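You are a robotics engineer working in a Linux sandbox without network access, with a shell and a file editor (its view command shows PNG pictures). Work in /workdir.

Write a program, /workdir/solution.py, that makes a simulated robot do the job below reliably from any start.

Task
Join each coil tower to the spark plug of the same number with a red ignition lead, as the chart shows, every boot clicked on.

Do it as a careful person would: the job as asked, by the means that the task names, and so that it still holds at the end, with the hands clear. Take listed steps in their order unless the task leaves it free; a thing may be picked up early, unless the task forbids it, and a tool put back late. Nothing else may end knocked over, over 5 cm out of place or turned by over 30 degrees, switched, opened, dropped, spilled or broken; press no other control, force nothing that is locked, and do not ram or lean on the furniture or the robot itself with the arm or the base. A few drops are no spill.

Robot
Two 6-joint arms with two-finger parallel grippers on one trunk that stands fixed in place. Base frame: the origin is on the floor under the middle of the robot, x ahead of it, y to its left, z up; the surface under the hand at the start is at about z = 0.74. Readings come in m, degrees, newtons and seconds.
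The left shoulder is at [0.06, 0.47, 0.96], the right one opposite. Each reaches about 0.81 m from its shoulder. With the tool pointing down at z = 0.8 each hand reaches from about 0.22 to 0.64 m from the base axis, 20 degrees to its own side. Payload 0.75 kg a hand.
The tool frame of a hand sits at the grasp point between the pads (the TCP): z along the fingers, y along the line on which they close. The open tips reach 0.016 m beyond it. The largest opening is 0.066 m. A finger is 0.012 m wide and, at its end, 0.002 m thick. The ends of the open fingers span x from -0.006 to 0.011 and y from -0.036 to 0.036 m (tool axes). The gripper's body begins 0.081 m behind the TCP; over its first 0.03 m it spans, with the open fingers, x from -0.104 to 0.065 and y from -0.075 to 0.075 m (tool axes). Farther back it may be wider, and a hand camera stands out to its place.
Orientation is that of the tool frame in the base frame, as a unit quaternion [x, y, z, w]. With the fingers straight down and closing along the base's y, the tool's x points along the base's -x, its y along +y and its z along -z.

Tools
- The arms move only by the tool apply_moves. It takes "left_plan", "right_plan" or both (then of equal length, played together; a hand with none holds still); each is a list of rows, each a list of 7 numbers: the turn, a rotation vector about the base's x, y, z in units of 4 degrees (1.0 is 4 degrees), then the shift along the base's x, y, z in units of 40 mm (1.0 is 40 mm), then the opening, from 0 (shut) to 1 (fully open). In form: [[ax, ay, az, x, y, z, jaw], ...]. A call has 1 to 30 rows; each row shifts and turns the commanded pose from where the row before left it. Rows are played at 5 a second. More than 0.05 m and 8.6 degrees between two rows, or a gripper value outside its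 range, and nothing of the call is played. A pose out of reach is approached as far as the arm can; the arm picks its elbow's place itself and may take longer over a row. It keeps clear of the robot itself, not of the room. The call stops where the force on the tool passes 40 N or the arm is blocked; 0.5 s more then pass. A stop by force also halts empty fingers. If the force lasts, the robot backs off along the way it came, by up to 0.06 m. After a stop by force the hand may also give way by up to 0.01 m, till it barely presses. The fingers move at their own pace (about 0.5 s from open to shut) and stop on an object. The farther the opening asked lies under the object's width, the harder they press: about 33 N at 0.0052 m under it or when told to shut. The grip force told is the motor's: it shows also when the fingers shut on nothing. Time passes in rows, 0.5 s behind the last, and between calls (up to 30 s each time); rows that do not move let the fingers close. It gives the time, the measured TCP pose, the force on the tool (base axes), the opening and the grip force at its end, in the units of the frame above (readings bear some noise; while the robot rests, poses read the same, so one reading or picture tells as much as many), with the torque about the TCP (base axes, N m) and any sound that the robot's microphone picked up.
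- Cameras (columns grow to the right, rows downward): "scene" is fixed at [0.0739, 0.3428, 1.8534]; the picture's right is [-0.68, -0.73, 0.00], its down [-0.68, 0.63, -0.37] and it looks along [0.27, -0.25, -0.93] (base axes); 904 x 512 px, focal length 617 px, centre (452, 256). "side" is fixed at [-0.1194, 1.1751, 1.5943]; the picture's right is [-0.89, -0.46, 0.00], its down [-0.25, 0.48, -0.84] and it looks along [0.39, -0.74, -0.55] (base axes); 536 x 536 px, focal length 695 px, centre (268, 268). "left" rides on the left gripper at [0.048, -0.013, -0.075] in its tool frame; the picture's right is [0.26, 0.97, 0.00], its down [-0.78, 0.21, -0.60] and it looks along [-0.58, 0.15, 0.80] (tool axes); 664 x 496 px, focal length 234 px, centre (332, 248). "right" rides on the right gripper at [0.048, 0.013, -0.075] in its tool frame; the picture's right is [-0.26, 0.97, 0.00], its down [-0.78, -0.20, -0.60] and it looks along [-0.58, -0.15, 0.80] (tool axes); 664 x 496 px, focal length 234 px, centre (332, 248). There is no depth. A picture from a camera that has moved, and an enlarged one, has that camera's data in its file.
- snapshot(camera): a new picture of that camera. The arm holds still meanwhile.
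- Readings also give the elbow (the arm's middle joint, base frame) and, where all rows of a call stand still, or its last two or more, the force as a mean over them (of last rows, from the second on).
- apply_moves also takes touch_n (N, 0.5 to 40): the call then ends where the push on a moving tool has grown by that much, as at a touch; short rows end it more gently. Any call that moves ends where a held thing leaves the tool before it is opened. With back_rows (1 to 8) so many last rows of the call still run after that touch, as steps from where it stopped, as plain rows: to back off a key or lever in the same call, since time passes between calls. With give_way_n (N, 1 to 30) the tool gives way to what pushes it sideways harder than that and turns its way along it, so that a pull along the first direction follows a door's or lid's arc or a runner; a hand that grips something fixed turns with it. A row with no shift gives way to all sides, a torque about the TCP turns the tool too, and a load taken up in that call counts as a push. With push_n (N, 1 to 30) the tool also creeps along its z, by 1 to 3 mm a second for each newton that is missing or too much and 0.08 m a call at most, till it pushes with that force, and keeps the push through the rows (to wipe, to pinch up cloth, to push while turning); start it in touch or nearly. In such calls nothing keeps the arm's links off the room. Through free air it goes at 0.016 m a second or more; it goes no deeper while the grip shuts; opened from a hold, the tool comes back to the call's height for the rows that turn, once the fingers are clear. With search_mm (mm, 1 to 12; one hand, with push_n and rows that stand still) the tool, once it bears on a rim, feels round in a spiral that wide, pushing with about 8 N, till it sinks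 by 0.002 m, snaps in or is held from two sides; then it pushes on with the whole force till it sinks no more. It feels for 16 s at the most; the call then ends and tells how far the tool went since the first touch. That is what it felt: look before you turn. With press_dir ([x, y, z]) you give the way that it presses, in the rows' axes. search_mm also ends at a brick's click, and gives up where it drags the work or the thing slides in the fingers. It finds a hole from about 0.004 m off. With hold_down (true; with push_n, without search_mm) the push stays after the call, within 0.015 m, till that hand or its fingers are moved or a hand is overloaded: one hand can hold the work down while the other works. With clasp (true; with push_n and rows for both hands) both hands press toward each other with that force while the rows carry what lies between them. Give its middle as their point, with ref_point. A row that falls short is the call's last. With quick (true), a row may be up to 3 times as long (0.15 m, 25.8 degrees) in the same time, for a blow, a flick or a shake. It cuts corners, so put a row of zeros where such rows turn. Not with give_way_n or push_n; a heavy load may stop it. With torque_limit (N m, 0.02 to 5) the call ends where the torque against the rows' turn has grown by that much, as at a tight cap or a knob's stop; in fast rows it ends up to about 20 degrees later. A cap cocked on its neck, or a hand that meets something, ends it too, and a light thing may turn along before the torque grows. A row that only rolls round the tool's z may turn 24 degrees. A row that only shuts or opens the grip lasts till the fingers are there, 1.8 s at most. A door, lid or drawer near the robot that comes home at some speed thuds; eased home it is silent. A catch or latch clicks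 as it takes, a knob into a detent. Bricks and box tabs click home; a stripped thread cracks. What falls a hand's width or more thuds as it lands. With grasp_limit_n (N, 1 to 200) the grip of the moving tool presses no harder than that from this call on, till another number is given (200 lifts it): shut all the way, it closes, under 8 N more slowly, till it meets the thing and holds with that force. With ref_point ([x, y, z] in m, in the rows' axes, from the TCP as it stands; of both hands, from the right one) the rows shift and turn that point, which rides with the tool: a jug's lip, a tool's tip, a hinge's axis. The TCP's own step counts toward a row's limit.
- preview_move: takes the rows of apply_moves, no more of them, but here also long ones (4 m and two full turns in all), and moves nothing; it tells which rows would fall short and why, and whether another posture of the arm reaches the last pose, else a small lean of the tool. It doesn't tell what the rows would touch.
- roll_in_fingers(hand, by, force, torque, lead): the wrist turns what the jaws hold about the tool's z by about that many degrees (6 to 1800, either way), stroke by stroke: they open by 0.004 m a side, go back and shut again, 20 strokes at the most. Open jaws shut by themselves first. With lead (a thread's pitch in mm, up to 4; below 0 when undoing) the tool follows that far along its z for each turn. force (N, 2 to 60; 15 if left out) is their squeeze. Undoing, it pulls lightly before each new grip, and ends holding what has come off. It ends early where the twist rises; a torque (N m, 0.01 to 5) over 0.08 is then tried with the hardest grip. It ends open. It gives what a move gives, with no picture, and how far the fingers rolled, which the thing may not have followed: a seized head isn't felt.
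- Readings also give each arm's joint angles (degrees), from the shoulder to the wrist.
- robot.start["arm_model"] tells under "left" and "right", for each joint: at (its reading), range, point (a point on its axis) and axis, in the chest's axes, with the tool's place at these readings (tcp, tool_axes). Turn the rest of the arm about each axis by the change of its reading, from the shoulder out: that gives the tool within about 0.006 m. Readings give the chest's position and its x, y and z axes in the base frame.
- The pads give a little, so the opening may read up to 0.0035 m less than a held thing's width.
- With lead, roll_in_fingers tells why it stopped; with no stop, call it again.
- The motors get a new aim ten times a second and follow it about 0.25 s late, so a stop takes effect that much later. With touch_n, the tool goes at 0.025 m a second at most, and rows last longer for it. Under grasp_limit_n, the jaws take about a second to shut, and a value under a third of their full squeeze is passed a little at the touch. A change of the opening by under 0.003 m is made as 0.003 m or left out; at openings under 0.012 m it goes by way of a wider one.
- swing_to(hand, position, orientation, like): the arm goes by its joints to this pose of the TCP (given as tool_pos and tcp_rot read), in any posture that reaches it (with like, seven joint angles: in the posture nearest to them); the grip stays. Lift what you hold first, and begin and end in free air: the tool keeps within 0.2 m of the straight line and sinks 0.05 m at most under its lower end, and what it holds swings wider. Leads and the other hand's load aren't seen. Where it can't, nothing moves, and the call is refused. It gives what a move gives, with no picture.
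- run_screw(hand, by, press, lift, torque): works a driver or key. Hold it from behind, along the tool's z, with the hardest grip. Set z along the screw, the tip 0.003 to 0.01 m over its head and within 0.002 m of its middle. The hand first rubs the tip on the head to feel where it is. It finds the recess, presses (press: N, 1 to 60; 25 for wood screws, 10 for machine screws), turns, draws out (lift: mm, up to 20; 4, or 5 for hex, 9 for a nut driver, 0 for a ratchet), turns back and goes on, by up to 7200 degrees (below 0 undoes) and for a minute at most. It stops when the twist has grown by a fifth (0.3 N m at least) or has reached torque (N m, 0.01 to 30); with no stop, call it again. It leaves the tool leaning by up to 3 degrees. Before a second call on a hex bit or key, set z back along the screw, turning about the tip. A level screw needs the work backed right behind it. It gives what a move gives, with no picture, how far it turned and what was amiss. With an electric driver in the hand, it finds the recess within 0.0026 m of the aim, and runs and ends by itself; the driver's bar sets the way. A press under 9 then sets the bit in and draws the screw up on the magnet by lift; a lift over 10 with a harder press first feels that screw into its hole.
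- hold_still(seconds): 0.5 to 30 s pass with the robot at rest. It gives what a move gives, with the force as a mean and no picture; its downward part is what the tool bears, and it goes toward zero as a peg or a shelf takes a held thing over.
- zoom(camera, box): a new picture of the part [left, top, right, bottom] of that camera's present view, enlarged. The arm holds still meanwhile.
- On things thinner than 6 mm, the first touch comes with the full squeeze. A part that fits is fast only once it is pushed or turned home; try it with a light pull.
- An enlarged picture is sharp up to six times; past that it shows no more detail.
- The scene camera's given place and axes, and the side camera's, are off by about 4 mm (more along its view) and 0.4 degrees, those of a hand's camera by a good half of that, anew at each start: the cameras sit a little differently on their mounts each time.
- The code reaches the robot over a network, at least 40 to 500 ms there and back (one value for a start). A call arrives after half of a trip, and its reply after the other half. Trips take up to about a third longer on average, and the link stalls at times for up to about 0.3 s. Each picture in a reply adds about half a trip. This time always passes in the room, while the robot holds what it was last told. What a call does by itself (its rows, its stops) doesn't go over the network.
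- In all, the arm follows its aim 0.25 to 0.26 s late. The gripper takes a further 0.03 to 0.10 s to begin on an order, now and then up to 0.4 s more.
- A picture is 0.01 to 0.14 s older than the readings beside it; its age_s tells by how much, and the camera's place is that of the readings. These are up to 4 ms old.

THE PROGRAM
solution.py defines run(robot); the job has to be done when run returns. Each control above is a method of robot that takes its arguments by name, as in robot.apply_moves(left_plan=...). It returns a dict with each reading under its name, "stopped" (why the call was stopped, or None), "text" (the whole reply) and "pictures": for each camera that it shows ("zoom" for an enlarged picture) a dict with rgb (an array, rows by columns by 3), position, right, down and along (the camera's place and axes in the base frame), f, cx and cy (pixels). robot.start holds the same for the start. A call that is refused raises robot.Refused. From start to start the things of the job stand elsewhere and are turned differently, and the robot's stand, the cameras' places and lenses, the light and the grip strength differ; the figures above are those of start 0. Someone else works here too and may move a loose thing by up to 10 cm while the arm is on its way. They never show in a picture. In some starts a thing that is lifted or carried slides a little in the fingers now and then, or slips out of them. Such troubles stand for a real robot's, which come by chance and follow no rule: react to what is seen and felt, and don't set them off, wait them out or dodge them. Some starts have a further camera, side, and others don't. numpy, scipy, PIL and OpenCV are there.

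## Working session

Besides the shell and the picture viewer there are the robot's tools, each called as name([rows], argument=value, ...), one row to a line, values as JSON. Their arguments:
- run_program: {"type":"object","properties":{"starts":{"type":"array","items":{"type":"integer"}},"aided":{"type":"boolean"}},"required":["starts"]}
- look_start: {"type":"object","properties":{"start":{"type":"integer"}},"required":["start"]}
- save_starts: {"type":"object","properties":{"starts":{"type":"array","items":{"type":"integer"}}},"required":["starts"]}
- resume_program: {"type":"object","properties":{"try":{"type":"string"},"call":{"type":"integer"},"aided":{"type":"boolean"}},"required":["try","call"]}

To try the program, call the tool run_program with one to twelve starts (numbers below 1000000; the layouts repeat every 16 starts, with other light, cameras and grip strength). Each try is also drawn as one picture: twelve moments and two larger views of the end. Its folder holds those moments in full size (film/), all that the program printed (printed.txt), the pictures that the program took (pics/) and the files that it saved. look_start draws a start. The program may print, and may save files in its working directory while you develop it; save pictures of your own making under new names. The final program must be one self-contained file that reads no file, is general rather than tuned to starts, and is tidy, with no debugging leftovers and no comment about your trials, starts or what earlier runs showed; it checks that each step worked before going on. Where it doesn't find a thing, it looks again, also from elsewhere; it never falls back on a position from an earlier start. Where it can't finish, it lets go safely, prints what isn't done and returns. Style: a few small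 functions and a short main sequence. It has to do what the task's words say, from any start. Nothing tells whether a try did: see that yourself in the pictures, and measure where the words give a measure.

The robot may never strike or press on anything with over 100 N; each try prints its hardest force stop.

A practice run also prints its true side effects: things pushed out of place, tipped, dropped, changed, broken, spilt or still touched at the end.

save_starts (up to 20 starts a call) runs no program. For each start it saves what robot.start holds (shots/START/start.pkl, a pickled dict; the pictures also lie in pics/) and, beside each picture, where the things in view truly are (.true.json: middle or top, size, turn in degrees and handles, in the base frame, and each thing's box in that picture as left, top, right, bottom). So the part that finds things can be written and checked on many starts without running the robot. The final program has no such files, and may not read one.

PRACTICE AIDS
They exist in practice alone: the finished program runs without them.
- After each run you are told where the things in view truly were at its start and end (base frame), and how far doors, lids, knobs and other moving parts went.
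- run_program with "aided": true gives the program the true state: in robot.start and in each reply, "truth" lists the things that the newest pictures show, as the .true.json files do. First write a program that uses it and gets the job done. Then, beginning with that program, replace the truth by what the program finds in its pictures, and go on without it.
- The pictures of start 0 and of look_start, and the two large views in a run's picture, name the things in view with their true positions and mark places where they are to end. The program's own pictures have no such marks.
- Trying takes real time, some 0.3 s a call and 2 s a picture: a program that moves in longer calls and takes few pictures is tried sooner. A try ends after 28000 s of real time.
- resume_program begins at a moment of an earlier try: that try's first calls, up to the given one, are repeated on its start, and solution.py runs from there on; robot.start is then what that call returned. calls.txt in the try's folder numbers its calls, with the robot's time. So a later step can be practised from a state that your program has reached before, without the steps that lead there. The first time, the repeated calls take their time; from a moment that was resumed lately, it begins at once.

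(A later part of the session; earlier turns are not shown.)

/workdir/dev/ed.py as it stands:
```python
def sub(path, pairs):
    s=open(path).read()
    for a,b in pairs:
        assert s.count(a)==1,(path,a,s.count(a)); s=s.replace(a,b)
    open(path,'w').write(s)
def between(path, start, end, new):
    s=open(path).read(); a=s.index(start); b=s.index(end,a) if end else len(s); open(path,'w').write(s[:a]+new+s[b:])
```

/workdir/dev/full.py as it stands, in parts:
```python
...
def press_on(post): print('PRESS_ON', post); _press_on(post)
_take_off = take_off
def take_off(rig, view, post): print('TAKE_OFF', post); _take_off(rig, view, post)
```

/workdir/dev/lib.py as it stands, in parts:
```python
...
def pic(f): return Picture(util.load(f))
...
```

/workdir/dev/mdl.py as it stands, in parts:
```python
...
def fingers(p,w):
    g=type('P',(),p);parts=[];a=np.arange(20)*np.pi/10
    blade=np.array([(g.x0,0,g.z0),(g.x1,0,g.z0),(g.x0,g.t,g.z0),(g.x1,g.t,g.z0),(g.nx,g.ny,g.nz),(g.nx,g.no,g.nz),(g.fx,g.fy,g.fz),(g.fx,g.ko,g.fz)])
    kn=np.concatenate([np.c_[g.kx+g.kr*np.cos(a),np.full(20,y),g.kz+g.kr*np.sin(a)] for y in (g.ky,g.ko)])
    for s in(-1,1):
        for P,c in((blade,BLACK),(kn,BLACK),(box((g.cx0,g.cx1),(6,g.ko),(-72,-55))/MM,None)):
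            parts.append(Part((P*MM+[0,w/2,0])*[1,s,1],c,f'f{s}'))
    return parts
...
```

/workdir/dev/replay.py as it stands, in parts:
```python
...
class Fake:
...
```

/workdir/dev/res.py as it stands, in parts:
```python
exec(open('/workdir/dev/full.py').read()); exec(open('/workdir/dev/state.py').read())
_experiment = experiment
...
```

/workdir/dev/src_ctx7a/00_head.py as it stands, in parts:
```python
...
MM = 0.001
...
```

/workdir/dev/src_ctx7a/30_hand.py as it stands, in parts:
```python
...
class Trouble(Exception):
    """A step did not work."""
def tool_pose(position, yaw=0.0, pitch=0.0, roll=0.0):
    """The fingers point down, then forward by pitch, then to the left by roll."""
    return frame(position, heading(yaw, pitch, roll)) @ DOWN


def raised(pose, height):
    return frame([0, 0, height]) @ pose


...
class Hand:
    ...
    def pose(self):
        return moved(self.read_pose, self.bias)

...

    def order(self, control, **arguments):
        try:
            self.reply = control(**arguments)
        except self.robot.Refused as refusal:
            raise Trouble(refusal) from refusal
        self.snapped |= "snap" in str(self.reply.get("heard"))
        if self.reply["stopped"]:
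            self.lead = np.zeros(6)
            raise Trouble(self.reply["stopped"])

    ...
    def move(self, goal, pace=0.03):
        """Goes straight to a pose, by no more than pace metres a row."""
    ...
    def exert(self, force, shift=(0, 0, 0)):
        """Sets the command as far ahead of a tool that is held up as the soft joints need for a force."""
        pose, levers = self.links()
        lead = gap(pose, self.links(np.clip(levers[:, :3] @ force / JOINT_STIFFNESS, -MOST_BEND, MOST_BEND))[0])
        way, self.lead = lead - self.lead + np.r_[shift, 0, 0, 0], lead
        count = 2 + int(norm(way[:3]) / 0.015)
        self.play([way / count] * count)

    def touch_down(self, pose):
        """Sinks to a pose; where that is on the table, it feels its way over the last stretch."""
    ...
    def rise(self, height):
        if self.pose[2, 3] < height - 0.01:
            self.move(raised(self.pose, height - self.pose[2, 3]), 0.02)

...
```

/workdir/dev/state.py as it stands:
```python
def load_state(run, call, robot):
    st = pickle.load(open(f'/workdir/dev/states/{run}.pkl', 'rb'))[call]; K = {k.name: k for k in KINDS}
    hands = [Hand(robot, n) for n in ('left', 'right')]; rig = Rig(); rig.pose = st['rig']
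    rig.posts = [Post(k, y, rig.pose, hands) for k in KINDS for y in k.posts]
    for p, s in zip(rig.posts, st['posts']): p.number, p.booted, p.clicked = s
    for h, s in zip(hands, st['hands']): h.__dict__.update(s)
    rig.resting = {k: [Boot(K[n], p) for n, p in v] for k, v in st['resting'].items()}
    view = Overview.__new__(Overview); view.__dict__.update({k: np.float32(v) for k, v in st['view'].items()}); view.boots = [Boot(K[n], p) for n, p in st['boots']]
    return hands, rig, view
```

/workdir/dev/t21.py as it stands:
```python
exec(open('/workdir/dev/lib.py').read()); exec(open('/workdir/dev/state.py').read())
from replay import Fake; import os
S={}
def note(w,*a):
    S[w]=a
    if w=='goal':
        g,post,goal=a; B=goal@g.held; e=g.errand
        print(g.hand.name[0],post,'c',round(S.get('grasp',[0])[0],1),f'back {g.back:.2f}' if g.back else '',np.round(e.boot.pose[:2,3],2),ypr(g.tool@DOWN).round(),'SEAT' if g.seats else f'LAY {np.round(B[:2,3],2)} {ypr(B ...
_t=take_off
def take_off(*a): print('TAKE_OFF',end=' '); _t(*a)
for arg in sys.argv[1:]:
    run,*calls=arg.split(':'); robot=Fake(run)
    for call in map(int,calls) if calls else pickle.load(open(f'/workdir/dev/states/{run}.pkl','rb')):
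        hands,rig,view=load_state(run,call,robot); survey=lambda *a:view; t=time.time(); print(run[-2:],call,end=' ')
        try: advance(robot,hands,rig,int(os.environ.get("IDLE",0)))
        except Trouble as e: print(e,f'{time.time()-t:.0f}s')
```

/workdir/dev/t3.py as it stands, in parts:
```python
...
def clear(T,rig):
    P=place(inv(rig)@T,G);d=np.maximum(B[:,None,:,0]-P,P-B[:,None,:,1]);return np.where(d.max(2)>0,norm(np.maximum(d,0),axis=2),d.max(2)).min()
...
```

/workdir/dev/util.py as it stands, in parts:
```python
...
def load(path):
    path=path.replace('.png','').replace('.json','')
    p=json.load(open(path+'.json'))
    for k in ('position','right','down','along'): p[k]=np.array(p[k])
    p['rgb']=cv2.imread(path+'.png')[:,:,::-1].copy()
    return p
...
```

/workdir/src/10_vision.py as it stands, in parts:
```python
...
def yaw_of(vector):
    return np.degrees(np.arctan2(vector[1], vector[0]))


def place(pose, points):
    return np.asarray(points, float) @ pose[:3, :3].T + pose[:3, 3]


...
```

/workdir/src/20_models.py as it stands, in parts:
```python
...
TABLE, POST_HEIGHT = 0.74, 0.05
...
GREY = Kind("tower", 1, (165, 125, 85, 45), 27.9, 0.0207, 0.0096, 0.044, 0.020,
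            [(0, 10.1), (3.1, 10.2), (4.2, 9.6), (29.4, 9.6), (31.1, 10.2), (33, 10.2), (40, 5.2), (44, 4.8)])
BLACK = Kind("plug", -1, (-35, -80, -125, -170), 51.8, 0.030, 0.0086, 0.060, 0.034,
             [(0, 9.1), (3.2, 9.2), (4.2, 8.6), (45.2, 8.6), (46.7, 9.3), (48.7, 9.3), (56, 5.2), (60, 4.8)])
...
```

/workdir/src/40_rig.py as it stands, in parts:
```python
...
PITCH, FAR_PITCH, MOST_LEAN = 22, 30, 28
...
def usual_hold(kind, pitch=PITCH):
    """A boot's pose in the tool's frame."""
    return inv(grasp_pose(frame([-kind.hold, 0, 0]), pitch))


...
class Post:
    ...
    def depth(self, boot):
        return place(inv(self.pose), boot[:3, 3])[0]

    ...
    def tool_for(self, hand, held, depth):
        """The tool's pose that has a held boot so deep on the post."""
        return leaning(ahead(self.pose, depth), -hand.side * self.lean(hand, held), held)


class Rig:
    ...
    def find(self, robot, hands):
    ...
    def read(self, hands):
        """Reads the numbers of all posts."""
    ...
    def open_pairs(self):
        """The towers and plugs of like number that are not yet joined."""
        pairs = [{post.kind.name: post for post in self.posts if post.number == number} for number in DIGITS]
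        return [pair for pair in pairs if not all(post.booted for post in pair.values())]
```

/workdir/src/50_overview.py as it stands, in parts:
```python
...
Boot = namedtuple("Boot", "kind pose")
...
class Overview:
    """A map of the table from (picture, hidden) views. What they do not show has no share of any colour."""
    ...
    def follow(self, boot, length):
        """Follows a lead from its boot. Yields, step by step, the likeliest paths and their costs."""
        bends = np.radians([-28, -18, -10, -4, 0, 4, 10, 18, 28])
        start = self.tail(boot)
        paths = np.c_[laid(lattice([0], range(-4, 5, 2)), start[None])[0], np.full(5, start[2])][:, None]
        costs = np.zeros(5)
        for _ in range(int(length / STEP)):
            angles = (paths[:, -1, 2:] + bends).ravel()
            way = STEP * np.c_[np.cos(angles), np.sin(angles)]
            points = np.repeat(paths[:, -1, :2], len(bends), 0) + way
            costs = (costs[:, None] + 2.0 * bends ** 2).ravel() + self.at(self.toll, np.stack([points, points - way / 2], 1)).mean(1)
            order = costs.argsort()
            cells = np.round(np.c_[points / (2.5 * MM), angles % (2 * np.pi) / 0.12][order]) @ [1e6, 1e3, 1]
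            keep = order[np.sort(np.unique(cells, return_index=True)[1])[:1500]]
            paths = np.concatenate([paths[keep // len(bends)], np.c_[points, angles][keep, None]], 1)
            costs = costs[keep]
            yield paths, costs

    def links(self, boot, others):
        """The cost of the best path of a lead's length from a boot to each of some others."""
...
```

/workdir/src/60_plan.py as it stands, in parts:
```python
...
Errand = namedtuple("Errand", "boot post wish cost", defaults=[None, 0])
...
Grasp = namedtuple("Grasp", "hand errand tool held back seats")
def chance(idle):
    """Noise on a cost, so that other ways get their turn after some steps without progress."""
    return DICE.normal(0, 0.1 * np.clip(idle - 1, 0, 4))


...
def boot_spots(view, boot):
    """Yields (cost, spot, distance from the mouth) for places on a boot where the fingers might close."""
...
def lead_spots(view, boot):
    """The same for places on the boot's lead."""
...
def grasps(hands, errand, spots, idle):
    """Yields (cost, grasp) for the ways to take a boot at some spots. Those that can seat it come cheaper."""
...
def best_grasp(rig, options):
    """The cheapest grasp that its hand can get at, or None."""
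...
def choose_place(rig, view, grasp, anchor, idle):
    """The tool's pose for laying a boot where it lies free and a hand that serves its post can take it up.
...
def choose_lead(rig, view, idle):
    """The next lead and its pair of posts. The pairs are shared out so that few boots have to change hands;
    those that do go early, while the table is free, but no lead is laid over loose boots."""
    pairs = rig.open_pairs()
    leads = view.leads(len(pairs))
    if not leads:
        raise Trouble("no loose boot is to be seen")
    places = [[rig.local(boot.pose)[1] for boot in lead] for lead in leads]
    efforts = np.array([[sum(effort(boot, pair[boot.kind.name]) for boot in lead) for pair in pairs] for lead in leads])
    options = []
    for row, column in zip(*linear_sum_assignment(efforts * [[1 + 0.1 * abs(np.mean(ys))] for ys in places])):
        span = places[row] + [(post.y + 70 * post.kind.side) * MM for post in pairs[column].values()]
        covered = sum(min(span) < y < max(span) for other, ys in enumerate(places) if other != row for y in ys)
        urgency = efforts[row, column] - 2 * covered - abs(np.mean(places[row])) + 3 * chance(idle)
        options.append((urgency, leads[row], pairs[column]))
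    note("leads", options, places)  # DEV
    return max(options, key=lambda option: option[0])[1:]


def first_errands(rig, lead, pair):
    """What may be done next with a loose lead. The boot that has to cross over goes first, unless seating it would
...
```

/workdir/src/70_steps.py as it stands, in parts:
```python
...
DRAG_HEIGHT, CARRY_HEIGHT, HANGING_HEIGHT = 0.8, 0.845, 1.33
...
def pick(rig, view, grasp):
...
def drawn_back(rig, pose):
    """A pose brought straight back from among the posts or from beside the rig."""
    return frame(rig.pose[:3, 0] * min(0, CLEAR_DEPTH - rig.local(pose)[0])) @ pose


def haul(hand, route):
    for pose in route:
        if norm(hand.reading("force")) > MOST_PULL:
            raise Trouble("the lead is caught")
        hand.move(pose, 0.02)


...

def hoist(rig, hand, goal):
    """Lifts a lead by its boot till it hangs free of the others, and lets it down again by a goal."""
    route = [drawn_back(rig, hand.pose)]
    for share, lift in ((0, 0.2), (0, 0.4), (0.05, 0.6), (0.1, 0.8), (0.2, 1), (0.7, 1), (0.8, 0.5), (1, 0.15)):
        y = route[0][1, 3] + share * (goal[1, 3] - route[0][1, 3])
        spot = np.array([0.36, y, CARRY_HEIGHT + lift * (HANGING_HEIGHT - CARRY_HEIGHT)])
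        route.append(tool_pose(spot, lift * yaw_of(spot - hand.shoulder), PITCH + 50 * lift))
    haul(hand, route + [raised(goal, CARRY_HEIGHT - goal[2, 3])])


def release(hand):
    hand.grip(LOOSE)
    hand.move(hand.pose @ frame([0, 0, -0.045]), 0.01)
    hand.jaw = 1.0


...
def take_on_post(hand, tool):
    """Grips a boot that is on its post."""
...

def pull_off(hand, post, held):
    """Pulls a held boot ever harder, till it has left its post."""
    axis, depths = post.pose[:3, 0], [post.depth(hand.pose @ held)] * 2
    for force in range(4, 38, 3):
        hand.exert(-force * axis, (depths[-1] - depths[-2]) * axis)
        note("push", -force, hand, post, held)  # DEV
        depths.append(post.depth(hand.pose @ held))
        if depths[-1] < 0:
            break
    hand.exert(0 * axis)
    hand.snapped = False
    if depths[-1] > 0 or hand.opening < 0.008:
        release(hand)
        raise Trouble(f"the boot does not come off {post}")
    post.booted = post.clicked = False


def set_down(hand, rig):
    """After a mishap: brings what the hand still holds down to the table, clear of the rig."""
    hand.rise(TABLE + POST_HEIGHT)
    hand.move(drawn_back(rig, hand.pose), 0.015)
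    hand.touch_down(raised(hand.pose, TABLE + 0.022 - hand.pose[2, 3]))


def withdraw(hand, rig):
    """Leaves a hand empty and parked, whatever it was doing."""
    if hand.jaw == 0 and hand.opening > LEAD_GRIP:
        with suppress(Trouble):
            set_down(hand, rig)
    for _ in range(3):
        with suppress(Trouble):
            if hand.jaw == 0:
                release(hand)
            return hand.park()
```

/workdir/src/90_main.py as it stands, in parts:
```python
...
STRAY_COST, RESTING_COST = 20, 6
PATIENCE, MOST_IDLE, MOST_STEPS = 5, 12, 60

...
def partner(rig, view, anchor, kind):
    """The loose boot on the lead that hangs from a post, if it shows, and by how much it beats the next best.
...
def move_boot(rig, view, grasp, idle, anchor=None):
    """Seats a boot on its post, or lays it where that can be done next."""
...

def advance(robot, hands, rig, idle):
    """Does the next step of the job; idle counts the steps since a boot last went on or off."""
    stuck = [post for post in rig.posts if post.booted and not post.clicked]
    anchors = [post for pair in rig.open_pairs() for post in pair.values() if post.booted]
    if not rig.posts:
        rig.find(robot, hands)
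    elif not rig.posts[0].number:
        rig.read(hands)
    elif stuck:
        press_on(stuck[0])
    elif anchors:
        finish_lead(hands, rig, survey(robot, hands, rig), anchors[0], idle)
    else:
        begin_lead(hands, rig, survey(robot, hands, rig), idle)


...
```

```bash
cd /workdir; python3 - <<'E'
import pickle
log,_=pickle.load(open('runs/030_start79/log.pkl','rb'))
for i in (998,1000,1001,1002,1009,1010,1011):
    n,kw,r=log[i-1]
    print(i,n,[round(x,2) for x in kw.get('left_plan',[[0]])[0]],r['left_joint angles'],r['stopped'])
    print('   ',r['text'][:420].replace('\n',' | '))
E
```

```text
998 apply_moves [-0.0, 0.0, -0.0, 0.0, 0.0, -0.24, 0.0] [24.9, -44.8, 0.0, 149.6, -34.8, -5.7, 34.6] None
    time_s: 2117.4 | left_tool_pos: [0.3431, 0.3265, 1.1039] | left_tcp_rot: [0.183, 0.744, -0.16, 0.623] | left_force: [-1.1, -1.1, 1.6] | left_moment: [0.05, 0.08, 0.04] | left_gripper_width: 0.0187 | left_grasp_force: 33.0 | left_joint angles: [24.9, -44.8, 0.0, 149.6, -34.8, -5.7, 34.6] | left_elbow: [-0.0941, 0.541, 1.2148] | right_tool_pos: [0.0715, -0.2099, 1.0041] | right_tcp_rot: [-0.037, 0.994, -0.026, 0.1] | right_force: [0.3, -3.2
1000 apply_moves [0.0, 0.0, -0.0, -0.2, 0.1, 0.05, 0.45] [23.5, -57.9, 0.0, 152.0, 37.4, 7.6, -38.1] None
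    time_s: 2121.1 | left_tool_pos: [0.304, 0.3464, 1.1134] | left_tcp_rot: [0.187, 0.744, -0.157, 0.623] | left_force: [1.3, -1.4, 0.5] | left_moment: [-0.07, -0.05, 0.09] | left_gripper_width: 0.0298 | left_grasp_force: 0.0 | left_joint angles: [23.5, -57.9, 0.0, 152.0, 37.4, 7.6, -38.1] | left_elbow: [-0.144, 0.5589, 1.17] | right_tool_pos: [0.0715, -0.2099, 1.0041] | right_tcp_rot: [-0.037, 0.994, -0.026, 0.1] | right_force: [0.8, -3.3, -
1001 apply_moves [0.4, 1.73, 0.71, -0.01, -0.26, -0.39, 1.0] [23.5, -57.8, 0.0, 152.0, 34.2, 8.0, -34.4] None
    time_s: 2122.6 | left_tool_pos: [0.3039, 0.347, 1.1113] | left_tcp_rot: [0.184, 0.748, -0.157, 0.619] | left_force: [0.1, 0.7, 0.7] | left_moment: [-0.02, -0.02, -0.01] | left_gripper_width: 0.0658 | left_grasp_force: 0.0 | left_joint angles: [23.5, -57.8, 0.0, 152.0, 34.2, 8.0, -34.4] | left_elbow: [-0.144, 0.5589, 1.17] | left hand out of reach, approached as far as the arm can: row 1 (row 1: the arm can't take that pose from this p
1002 apply_moves [0.4, 1.71, 0.7, -0.01, -0.26, -0.38, 1.0] [24.5, -57.6, 0.0, 152.0, 21.6, 8.0, -21.3] None
    time_s: 2123.9 | left_tool_pos: [0.3047, 0.3476, 1.1074] | left_tcp_rot: [0.179, 0.755, -0.154, 0.612] | left_force: [-0.4, 0.8, -1.4] | left_moment: [0.02, 0.0, -0.03] | left_gripper_width: 0.0658 | left_grasp_force: 0.1 | left_joint angles: [24.5, -57.6, 0.0, 152.0, 21.6, 8.0, -21.3] | left_elbow: [-0.1411, 0.562, 1.1712] | left hand out of reach, approached as far as the arm can: row 1 (row 1: the arm can't take that pose from this
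1009 apply_moves [-0.47, 1.02, 1.64, 0.04, -0.39, -0.32, 0.45] [26.2, -57.0, 0.0, 151.9, 6.6, 8.4, -5.8] None
    time_s: 2129.8 | left_tool_pos: [0.3044, 0.3457, 1.1014] | left_tcp_rot: [0.178, 0.764, -0.152, 0.602] | left_force: [-1.5, 0.7, -1.4] | left_moment: [0.06, 0.11, -0.01] | left_gripper_width: 0.0298 | left_grasp_force: 0.0 | left_joint angles: [26.2, -57.0, 0.0, 151.9, 6.6, 8.4, -5.8] | left_elbow: [-0.137, 0.5668, 1.1728] | left hand out of reach, approached as far as the arm can: row 1 (row 1: the arm can't take that pose from this 
1010 apply_moves [0.39, 1.63, 0.65, -0.01, -0.27, -0.35, 0.45] [27.0, -56.7, 0.0, 151.9, 0.4, 8.7, 1.0] None
    time_s: 2130.7 | left_tool_pos: [0.3046, 0.3449, 1.099] | left_tcp_rot: [0.175, 0.768, -0.151, 0.597] | left_force: [-0.8, 0.6, -2.8] | left_moment: [-0.03, -0.09, -0.03] | left_gripper_width: 0.0298 | left_grasp_force: 0.0 | left_joint angles: [27.0, -56.7, 0.0, 151.9, 0.4, 8.7, 1.0] | left_elbow: [-0.134, 0.569, 1.1752] | left hand out of reach, approached as far as the arm can: row 1 (row 1: the arm can't take that pose from this p
1011 apply_moves [0.44, 1.82, 0.71, -0.02, -0.3, -0.39, 0.45] [51.4, -12.2, 0.0, 120.7, -15.0, 60.8, 56.7] None
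    time_s: 2133.3 | left_tool_pos: [0.2944, 0.2495, 0.9804] | left_tcp_rot: [0.007, 0.988, -0.005, 0.152] | left_force: [-3.4, 3.2, -1.9] | left_moment: [-0.01, -0.07, 0.01] | left_gripper_width: 0.0298 | left_grasp_force: 0.0 | left_joint angles: [51.4, -12.2, 0.0, 120.7, -15.0, 60.8, 56.7] | left_elbow: [0.057, 0.474, 1.2661] | right_tool_pos: [0.0715, -0.2099, 1.0042] | right_tcp_rot: [-0.037, 0.994, -0.026, 0.1] | right_force: [0.9, -2.8
```

```bash
cd /workdir; python3 - <<'E'
import pickle
log,_=pickle.load(open('runs/030_start79/log.pkl','rb'))
for i in (998,1000,1001,1011):
    n,kw,r=log[i-1]
    t=r['text']; print(i,[k for k in r if 'left' not in k and 'right' not in k], t[t.find('chest axes'):][:900].replace('\n',' | '), [l for l in t.split('\n') if 'reach' in l])
E
```

```text
998 ['stopped', 'text', 'time_s', 'chest position', 'chest axes', 'stops so far'] chest axes: [[1.0, 0.0, 0.0], [0.0, 1.0, 0.0], [0.0, 0.0, 1.0]] | stops so far: 1, the hardest at 40 N []
1000 ['stopped', 'text', 'time_s', 'chest position', 'chest axes', 'stops so far'] chest axes: [[1.0, 0.0, 0.0], [0.0, 1.0, 0.0], [0.0, 0.0, 1.0]] | stops so far: 1, the hardest at 40 N []
1001 ['stopped', 'text', 'time_s', 'chest position', 'chest axes', 'stops so far'] chest axes: [[1.0, 0.0, 0.0], [0.0, 1.0, 0.0], [0.0, 0.0, 1.0]] | stops so far: 1, the hardest at 40 N ["left hand out of reach, approached as far as the arm can: row 1 (row 1: the arm can't take that pose from this posture; short by 0.017 m and 7.0 degrees)"]
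1011 ['stopped', 'text', 'time_s', 'chest position', 'chest axes', 'stops so far'] chest axes: [[1.0, 0.0, 0.0], [0.0, 1.0, 0.0], [0.0, 0.0, 1.0]] | stops so far: 1, the hardest at 40 N []
```

```bash
cd /workdir; cat dev/replay.py dev/lib.py dev/ed.py; ls runs/030_start79/pics | head -20; ls runs/030_start79/pics | wc -l; grep -n "zoom" runs/030_start79/calls.txt | sed -n '1,8p'
```

```text
"""replay(run, hook): runs the run's own program on its recorded replies; hook(ns, robot, what, *a) gets the notes."""
import sys,glob,pickle,os,io,contextlib; sys.path.insert(0,'/workdir/dev'); import util, numpy as np
class Done(Exception): pass
class Fake:
    class Refused(Exception): pass
    def __init__(s, run, last=10**9):
        s.run=glob.glob(f'/workdir/runs/{run}*')[0]; s.full,st=pickle.load(open(s.run+'/log.pkl','rb')); s.log=[]; s.last=min(last,len(s.full))
        s.start=dict(st,pictures=s.pics(0)); s.files=sorted((f for f in glob.glob(s.run+'/pics/*.png') if '/000_' not in f),key=lambda f:int(os.path.basename(f).split('_')[0]))
    def pics(s,i): return {os.path.basename(f)[:-4].split('_',1)[1].split('_')[0]:util.load(f) for f in glob.glob(f'{s.run}/pics/{i:03d}_*.png')}
    def __getattr__(s,name):
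        def call(**kw):
            if len(s.log)>=s.last: raise Done
            e=s.full[len(s.log)]; s.log.append(e)
            if e[0]!=name: print('diverged',len(s.log),name,e[0],file=sys.stderr); raise Done
            p={}
            if name in('zoom','snapshot'): p={'zoom' if name=='zoom' else kw['camera']:util.load(s.files.pop(0))}
            return dict(e[2],pictures=p)
        return call
def replay(run,hook,last=10**9):
    r=Fake(run,last); ns={}; exec(open(r.run+'/solution.py').read(),ns)
    ns['note']=lambda *a: hook(ns,r,*a)
    with contextlib.suppress(Done), contextlib.redirect_stdout(io.StringIO()): ns['real_run'](r)
    return ns,r
import sys,glob,pickle,json,time; sys.path.insert(0,'/workdir/dev')
exec(''.join(open(f).read() for f in sorted(glob.glob('/workdir/src/*.py'))))
import util
np.set_printoptions(precision=3,suppress=True,linewidth=200)
def bgr(pic,gamma=.7): return np.ascontiguousarray((255*(pic.rgb/255)**gamma).astype(np.uint8)[:,:,::-1])
def draw(parts,T,pic,hid=None,im=None,gamma=.7):
    if im is None: im=bgr(pic,gamma)
    e=outline(parts,T,pic,hid)
    if len(e.points):
        t,w=match(e,T,pic,pic.blurred(.8),3);J,m=misfit(T,pic,e,t)
        for q,a,b in zip(pic.pixels(place(T,e.points[:,:3])),w,m): cv2.circle(im,tuple(np.round(q).astype(int)),1,(0,255,255) if a>.3 and abs(b)<1.2 else (255,0,255),-1)
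    return im
def pic(f): return Picture(util.load(f))
def ypr(T):
    e=Rotation.from_matrix(T[:3,:3]).as_euler('ZXY',degrees=True); return np.array([e[0],-e[2],e[1]])
def sub(path, pairs):
    s=open(path).read()
    for a,b in pairs:
        assert s.count(a)==1,(path,a,s.count(a)); s=s.replace(a,b)
    open(path,'w').write(s)
def between(path, start, end, new):
    s=open(path).read(); a=s.index(start); b=s.index(end,a) if end else len(s); open(path,'w').write(s[:a]+new+s[b:])
1015_scene.json
1015_scene.png
1016_zoom.json
1016_zoom.png
1017_zoom.json
1017_zoom.png
1018_zoom.json
1018_zoom.png
1019_zoom.json
1019_zoom.png
1022_zoom.json
1022_zoom.png
1038_scene.json
1038_scene.png
1039_zoom.json
1039_zoom.png
1040_zoom.json
1040_zoom.png
1041_zoom.json
1041_zoom.png
606
8:8 11.9 s zoom
10:10 15.0 s zoom
12:12 16.8 s zoom
14:14 18.8 s zoom
16:16 20.7 s zoom
18:18 23.4 s zoom
23:23 33.1 s zoom
25:25 36.5 s zoom
```

```bash
cd /workdir; ls runs/030_start79/pics/*.png | sed 's/.*\///' | sort -n | awk -F_ '$1>606 && $1<632' | tr '\n' ' '; cat > dev/t22.py <<'E'
exec(open('/workdir/dev/lib.py').read()); exec(open('/workdir/dev/state.py').read())
from replay import Fake
note=lambda *a:None
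robot=Fake('028_start79'); hands,rig,_=load_state('028_start79',list(pickle.load(open('/workdir/dev/states/028_start79.pkl','rb')))[-1],robot)
ps=[pic(f'/workdir/runs/030_start79/pics/{n}_zoom.png') for n in map(int,sys.argv[1:5])]
view=Overview([(p,np.zeros(p.size[::-1],bool)) for p in ps],rig)
print([(b.kind.name,b.pose[:2,3]) for b in view.boots])
post=rig.posts[5]; greys=[b for b in view.boots if b.kind is GREY]
import inspect
src=open('/workdir/src/50_overview.py').read()
for beam,cell,ang in((1500,2.5,.12),(4000,2.5,.12),(1500,3.5,.2),(2500,3.5,.2),(2000,3,.17)):
    ns=dict(globals()); exec(src.replace('[:1500]',f'[:{beam}]').replace('(2.5 * MM)',f'({cell} * MM)').replace('/ 0.12]',f'/ {ang}]'),ns)
    view.__class__=ns['Overview']; t=time.time()
    print(beam,cell,ang,view.links(Boot(BLACK,post.seated),greys),view.links(greys[0],[Boot(BLACK,post.seated)]),round(time.time()-t,1))
E
```

```text
618_scene.png 619_zoom.png 620_zoom.png 621_zoom.png 622_zoom.png 626_zoom.png 
```

```bash
cd /workdir; python3 dev/t22.py 619 620 621 622
```

```text
[('tower', array([ 0.472, -0.346])), ('plug', array([ 0.508, -0.399])), ('plug', array([0.482, 0.035])), ('tower', array([0.437, 0.142]))]
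1500 2.5 0.12 [80.838 11.155] [54.648] 0.4Traceback (most recent call last):
  File "/workdir/dev/t22.py", line 14, in <module>
    print(beam,cell,ang,view.links(Boot(BLACK,post.seated),greys),view.links(greys[0],[Boot(BLACK,post.seated)]),round(time.time()-t,1))
                        ~~~~~~~~~~^^^^^^^^^^^^^^^^^^^^^^^^^^^^^^^
  File "<string>", line 124, in links
  File "<string>", line 113, in follow
  File "<string>", line 51, in at
  File "<string>", line 86, in sample
cv2.error: OpenCV(4.12.0) /io/opencv/modules/imgproc/src/imgwarp.cpp:1713: error: (-215:Assertion failed) dst.cols < SHRT_MAX && dst.rows < SHRT_MAX && src.cols < SHRT_MAX && src.rows < SHRT_MAX in function 'remap'
```

```bash
cd /workdir; ls runs/030_start79/pics/*.png | sed 's/.*\///' | sort -n | awk -F_ '$1>640 && $1<700' | tr '\n' ' '; sed -i 's/(4000,2.5,.12)/(3500,2.5,.12)/' dev/t22.py
```

```text
664_scene.png 665_zoom.png 666_zoom.png 667_zoom.png 668_zoom.png 670_zoom.png 673_zoom.png 675_zoom.png 676_zoom.png 677_zoom.png 678_zoom.png 
```

```bash
cd /workdir; python3 dev/t22.py 675 676 677 678
```

```text
[('tower', array([ 0.442, -0.248])), ('plug', array([0.485, 0.037])), ('tower', array([ 0.491, -0.108]))]
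1500 2.5 0.12 [44.09  26.361] [26.549] 0.4
3500 2.5 0.12 [2.032 2.329] [2.119] 1.0
1500 3.5 0.2 [2.585 2.994] [2.464] 0.5
2500 3.5 0.2 [2.604 2.606] [2.813] 0.7
2000 3 0.17 [2.596 2.584] [2.217] 0.6
```

```bash
cd /workdir; cp -r src dev/src_ctx8a; python3 - <<'E'
exec(open('dev/ed.py').read())
sub('src/50_overview.py',[("points / (2.5 * MM), angles % (2 * np.pi) / 0.12]","points / (3 * MM), angles % (2 * np.pi) / 0.17]"),("[:1500]","[:3000]")])
sub('src/30_hand.py',[('''        self.snapped |= "snap" in str(self.reply.get("heard"))
''','''        self.snapped |= self.hears("snap")
'''),('''    def order(self, control, **arguments):
''','''    def hears(self, sound):
        return sound in str(self.reply.get("heard"))

    def order(self, control, **arguments):
''')])
between('src/70_steps.py','def hoist(','def release(','''def hoist(rig, hand, goal):
    """Lifts a lead by its boot till it hangs free of the others, lets it down on the hand's side, and goes to a goal."""
    route = [drawn_back(rig, hand.pose)]
    for share, lift in ((0, 0.2), (0, 0.4), (0.1, 0.6), (0.2, 0.8), (0.3, 1), (1, 1), (1.1, 0.5), (1.1, 0.15)):
        y = route[0][1, 3] + share * (0.35 * hand.side - route[0][1, 3])
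        spot = np.array([0.36, y, CARRY_HEIGHT + lift * (HANGING_HEIGHT - CARRY_HEIGHT)])
        route.append(tool_pose(spot, lift * yaw_of(spot - hand.shoulder), PITCH + 50 * lift))
    haul(hand, route + [raised(goal, CARRY_HEIGHT - goal[2, 3])])


''')
between('src/70_steps.py','def pull_off(','def withdraw(','''def pull_off(hand, post, held):
    """Pulls a held boot ever harder, till it pops off its post or slides out of the fingers."""
    axis, depths = post.pose[:3, 0], [post.depth(hand.pose @ held)] * 2
    for step in range(18):
        hand.exert(-min(4 + 3 * step, 37) * axis, (depths[-1] - depths[-2]) * axis)
        note("push", -step, hand, post, held)  # DEV
        depths.append(post.depth(hand.pose @ held))
        if hand.hears("pop"):
            post.booted = post.clicked = False
            return hand.exert(0 * axis, -0.06 * axis)
        if hand.opening < 0.012:
            break
    hand.exert(0 * axis)
    release(hand)
    raise Trouble(f"the boot does not come off {post}")


def set_down(hand, rig):
    """After a mishap: brings what the hand still holds down to the table, clear of the rig."""
    hand.rise(TABLE + POST_HEIGHT)
    x, y, z = hand.pose[:3, 3]
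    hand.move(drawn_back(rig, hand.pose if z < 0.9 else tool_pose([x, y, CARRY_HEIGHT], 0, PITCH)), 0.015)
    hand.touch_down(raised(hand.pose, TABLE + 0.022 - hand.pose[2, 3]))


''')
between('src/90_main.py','def take_off(','def advance(','''def lay_anew(rig, view, grasp):
    """Takes a lead that gives trouble off the table or its post, and lays it down afresh, grey boot left of black."""
    hand, post = grasp.hand, grasp.errand.post
    wish = place(rig.pose, [-0.04, 0.44 * hand.side if hand.side == post.kind.side else 0, 0])
    goal = choose_place(rig, view, grasp._replace(errand=grasp.errand._replace(wish=wish)), None, 0)
    note("goal", grasp._replace(seats=False), post, goal)  # DEV
    if post.booted:
        take_on_post(hand, grasp.tool)
        pull_off(hand, post, grasp.held)
    else:
        pick(rig, view, grasp)
    rig.resting.clear()
    hoist(rig, hand, goal)
    hand.touch_down(goal)
    release(hand)


def begin_lead(hands, rig, view, idle):
    """Moves a boot of a loose lead."""
    rig.resting.setdefault(len(rig.open_pairs()), view.boots)
    options = []
    for errand in first_errands(rig, *choose_lead(rig, view, idle)):
        options += grasps(hands, errand, [*boot_spots(view, errand.boot), *lead_spots(view, errand.boot)], idle)
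    grasp = best_grasp(rig, options)
    if not grasp:
        raise Trouble("the lead is not to be had")
    if (idle + 1) % PATIENCE or grasp.back:
        move_boot(rig, view, grasp, idle)
    else:
        lay_anew(rig, view, grasp)


def finish_lead(hands, rig, view, anchor, idle):
    """Moves the loose boot of the lead that hangs from a post; it is seated only once it is surely that lead's."""
    post = next(post for post in rig.posts if post.number == anchor.number and post is not anchor)
    boot, margin = partner(rig, view, anchor, post.kind)
    errand = boot and Errand(boot, post, None if margin > (4 if idle < 3 else 1) else boot.pose[:3, 3] + [0, 0.06 * post.kind.side, 0])
    grasp = boot and best_grasp(rig, grasps(hands, errand, boot_spots(view, boot), idle))
    if grasp and idle < PATIENCE:
        return move_boot(rig, view, grasp, idle, anchor)
    hand, held = anchor.hands[0], usual_hold(anchor.kind)
    errand = Errand(Boot(anchor.kind, anchor.seated), anchor)
    lay_anew(rig, view, Grasp(hand, errand, anchor.tool_for(hand, held, anchor.kind.seat), held, 0, False))


''')
sub('src/90_main.py',[("5, 12, 60","5, 14, 70")])
sub('src/60_plan.py',[("+ 3 * chance(idle)","+ 1.5 * chance(idle)")])
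sub('dev/full.py',[("""_take_off = take_off
def take_off(rig, view, post): print('TAKE_OFF', post); _take_off(rig, view, post)""","""_lay_anew = lay_anew
def lay_anew(rig, view, g): print('TAKE_OFF' if g.errand.post.booted else 'HOIST', g.errand.post); _lay_anew(rig, view, g)""")])
sub('dev/t21.py',[("""_t=take_off
def take_off(*a)""","""_t=lay_anew
def lay_anew(*a)""")])
E
./mk.sh full; python3 dev/t21.py 028_start79 028_start68 2>&1 | cut -c1-150; IDLE=4 python3 dev/t21.py 028_start68 2>&1 | cut -c1-150
```

```text
1436 solution.py
79 42 r tower 3 c 0.5  [ 0.51 -0.13] [ 7. 22.  0.] SEAT   3s
79 87 r plug 3 c 0.0  [ 0.45 -0.17] [-45.  22.   0.] SEAT   2s
79 130 l plug 4 c 1.1  [0.42 0.1 ] [-53.  22.   0.] LAY [ 0.45 -0.06] -30   2s
79 153 l tower 4 c 1.5  [0.51 0.14] [-8. 22.  0.] SEAT   2s
79 163 l tower 4 c 1.5  [0.51 0.14] [-8. 22.  0.] SEAT   2s
79 189 l tower 4 c 0.0  [0.45 0.13] [-15.  22.   0.] SEAT   2s
79 228 l plug 4 c 1.1  [ 0.39 -0.05] [-53.  22.   0.] LAY [ 0.38 -0.09] -30 wish [ 0.39 -0.11]  2s
79 250 r plug 4 c 1.1  [ 0.47 -0.06] [-22.  22.   0.] LAY [ 0.47 -0.1 ] -15 wish [ 0.47 -0.12]  2s
79 272 r plug 4 c 1.1  [ 0.45 -0.13] [-45.  22.   0.] LAY [ 0.45 -0.19] -0 wish [ 0.45 -0.19]  2s
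79 294 r plug 4 c 1.1  [ 0.49 -0.05] [-22.  22.   0.] LAY [ 0.48 -0.1 ] -15 wish [ 0.49 -0.11]  2s
79 336 l plug 1 c 1.6  [0.41 0.29] [67. 22.  0.] LAY [ 0.45 -0.04] -30 wish [ 0.46 -0.04]  2s
79 387 TAKE_OFF l tower 1 c 1.6  [0.53 0.1 ] [ 0. 22.  0.] LAY [0.47 0.42] 45   2s
79 419 TAKE_OFF l tower 1 c 1.6  [0.53 0.1 ] [ 0. 22.  0.] LAY [0.47 0.42] 45   1s
79 451 TAKE_OFF l tower 1 c 1.6  [0.53 0.1 ] [ 0. 22.  0.] LAY [0.47 0.42] 45   2s
79 483 TAKE_OFF l tower 1 c 1.6  [0.53 0.1 ] [ 0. 22.  0.] LAY [0.47 0.42] 45   2s
79 515 TAKE_OFF l tower 1 c 1.6  [0.53 0.1 ] [ 0. 22.  0.] LAY [0.47 0.42] 45   1s
79 545 TAKE_OFF l tower 1 c 1.6  [0.53 0.1 ] [ 0. 22.  0.] LAY [0.47 0.42] 45   1s
79 577 TAKE_OFF l tower 1 c 1.6  [0.53 0.1 ] [ 0. 22.  0.] LAY [0.47 0.42] 45   1s
79 609 TAKE_OFF l tower 1 c 1.6  [0.53 0.1 ] [ 0. 22.  0.] LAY [0.47 0.42] 45   1s
79 641 TAKE_OFF l tower 1 c 1.6  [0.53 0.1 ] [ 0. 22.  0.] LAY [0.47 0.42] 45   1s
79 667 TAKE_OFF l tower 1 c 1.6  [0.53 0.1 ] [ 0. 22.  0.] LAY [0.47 0.42] 45   1s
79 693 TAKE_OFF l tower 1 c 1.6  [0.53 0.1 ] [ 0. 22.  0.] LAY [0.47 0.42] 45   1s
79 721 TAKE_OFF l tower 1 c 1.6  [0.53 0.1 ] [ 0. 22.  0.] LAY [0.47 0.42] 45   1s
68 46 r plug 4 c 2.9  [ 0.58 -0.28] [-38.  -0.  10.] LAY [ 0.47 -0.31] -15 wish [ 0.46 -0.32]  3s
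68 68 r tower 4 c 1.1  [ 0.51 -0.26] [60. 22.  0.] LAY [0.41 0.06] 45   3s
68 91 l tower 4 c 0.0  [0.41 0.06] [53. 22.  0.] SEAT   3s
68 131 l plug 4 c 1.1  [0.33 0.08] [-60.  22.  -0.] LAY [ 0.42 -0.01] -15   2s
68 153 l plug 4 c 1.1  [0.38 0.08] [-38.  22.   0.] LAY [ 0.42 -0.01] -15   2s
68 175 l plug 4 c 1.1  [0.38 0.09] [-38.  22.   0.] LAY [ 0.42 -0.06] -30   2s
68 197 l plug 4 c 1.1  [0.38 0.09] [-38.  22.   0.] LAY [ 0.42 -0.06] -30   2s
68 207 l plug 4 c 1.1  [0.38 0.09] [-38.  22.   0.] LAY [ 0.42 -0.06] -30   2s
68 229 l plug 4 c 1.1  [0.41 0.13] [-38.  22.   0.] LAY [ 0.42 -0.06] -30   2s
68 251 l plug 4 c 1.1  [0.38 0.09] [-45.  22.   0.] LAY [ 0.42 -0.06] -30   2s
68 273 l plug 4 c 1.1  [0.38 0.09] [-45.  22.   0.] LAY [ 0.42 -0.06] -30   2s
68 297 l plug 4 c 2.4  [0.43 0.15] [-22.  22.   0.] LAY [ 0.42 -0.06] -30   2s
68 319 l plug 4 c 1.1  [0.37 0.09] [-45.  22.   0.] LAY [ 0.42 -0.06] -30   2s
68 341 l plug 4 c 1.1  [0.36 0.07] [-53.  22.   0.] LAY [ 0.42 -0.01] -15   2s
68 363 l plug 4 c 1.1  [0.4  0.11] [-38.  22.   0.] LAY [ 0.42 -0.06] -30   2s
68 46 TAKE_OFF r plug 4 c 3.4  [ 0.58 -0.28] [142.  10.   0.] LAY [ 0.44 -0.48] -30 wish [ 0.46 -0.32]  3s
68 68 TAKE_OFF r tower 4 c 1.7  [ 0.51 -0.26] [60. 10.  0.] LAY [0.41 0.02] 45   3s
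68 91 TAKE_OFF l tower 4 c -0.1  [0.41 0.06] [ 53.  22. -10.] LAY [0.44 0.51] 45   3s
68 131 l plug 4 c 1.7  [0.33 0.08] [-60.  10.   0.] LAY [0.44 0.03] 15   2s
68 153 r plug 4 c 1.2  [0.38 0.08] [-38.  10.  33.] SEAT   2s
68 175 r plug 4 c 1.3  [0.38 0.09] [-38.  22.  33.] SEAT   2s
68 197 r plug 4 c 1.0  [0.38 0.09] [-38.  22.  33.] SEAT   2s
68 207 r plug 4 c 1.6  [0.38 0.09] [-38.  22.  33.] SEAT   2s
68 229 l plug 4 c 1.7  [0.41 0.13] [-38.  22. -10.] LAY [ 0.42 -0.09] -30   2s
68 251 r plug 4 c 1.8  [0.38 0.09] [-45.  10.  33.] SEAT   2s
68 273 r plug 4 c 1.7  [0.38 0.09] [-45.  10.  33.] SEAT   2s
68 297 l plug 4 c 3.2  [0.43 0.15] [-22.  22.  22.] LAY [ 0.41 -0.04] -30   2s
68 319 r plug 4 c 1.7  [0.37 0.09] [-45.  10.  33.] SEAT   2s
68 341 r plug 4 c 1.5  [0.36 0.07] [-52.  10.  33.] SEAT   2s
68 363 l plug 4 c 1.8  [0.4  0.11] [-38.  22.   0.] LAY [ 0.42 -0.07] -30   2s
```

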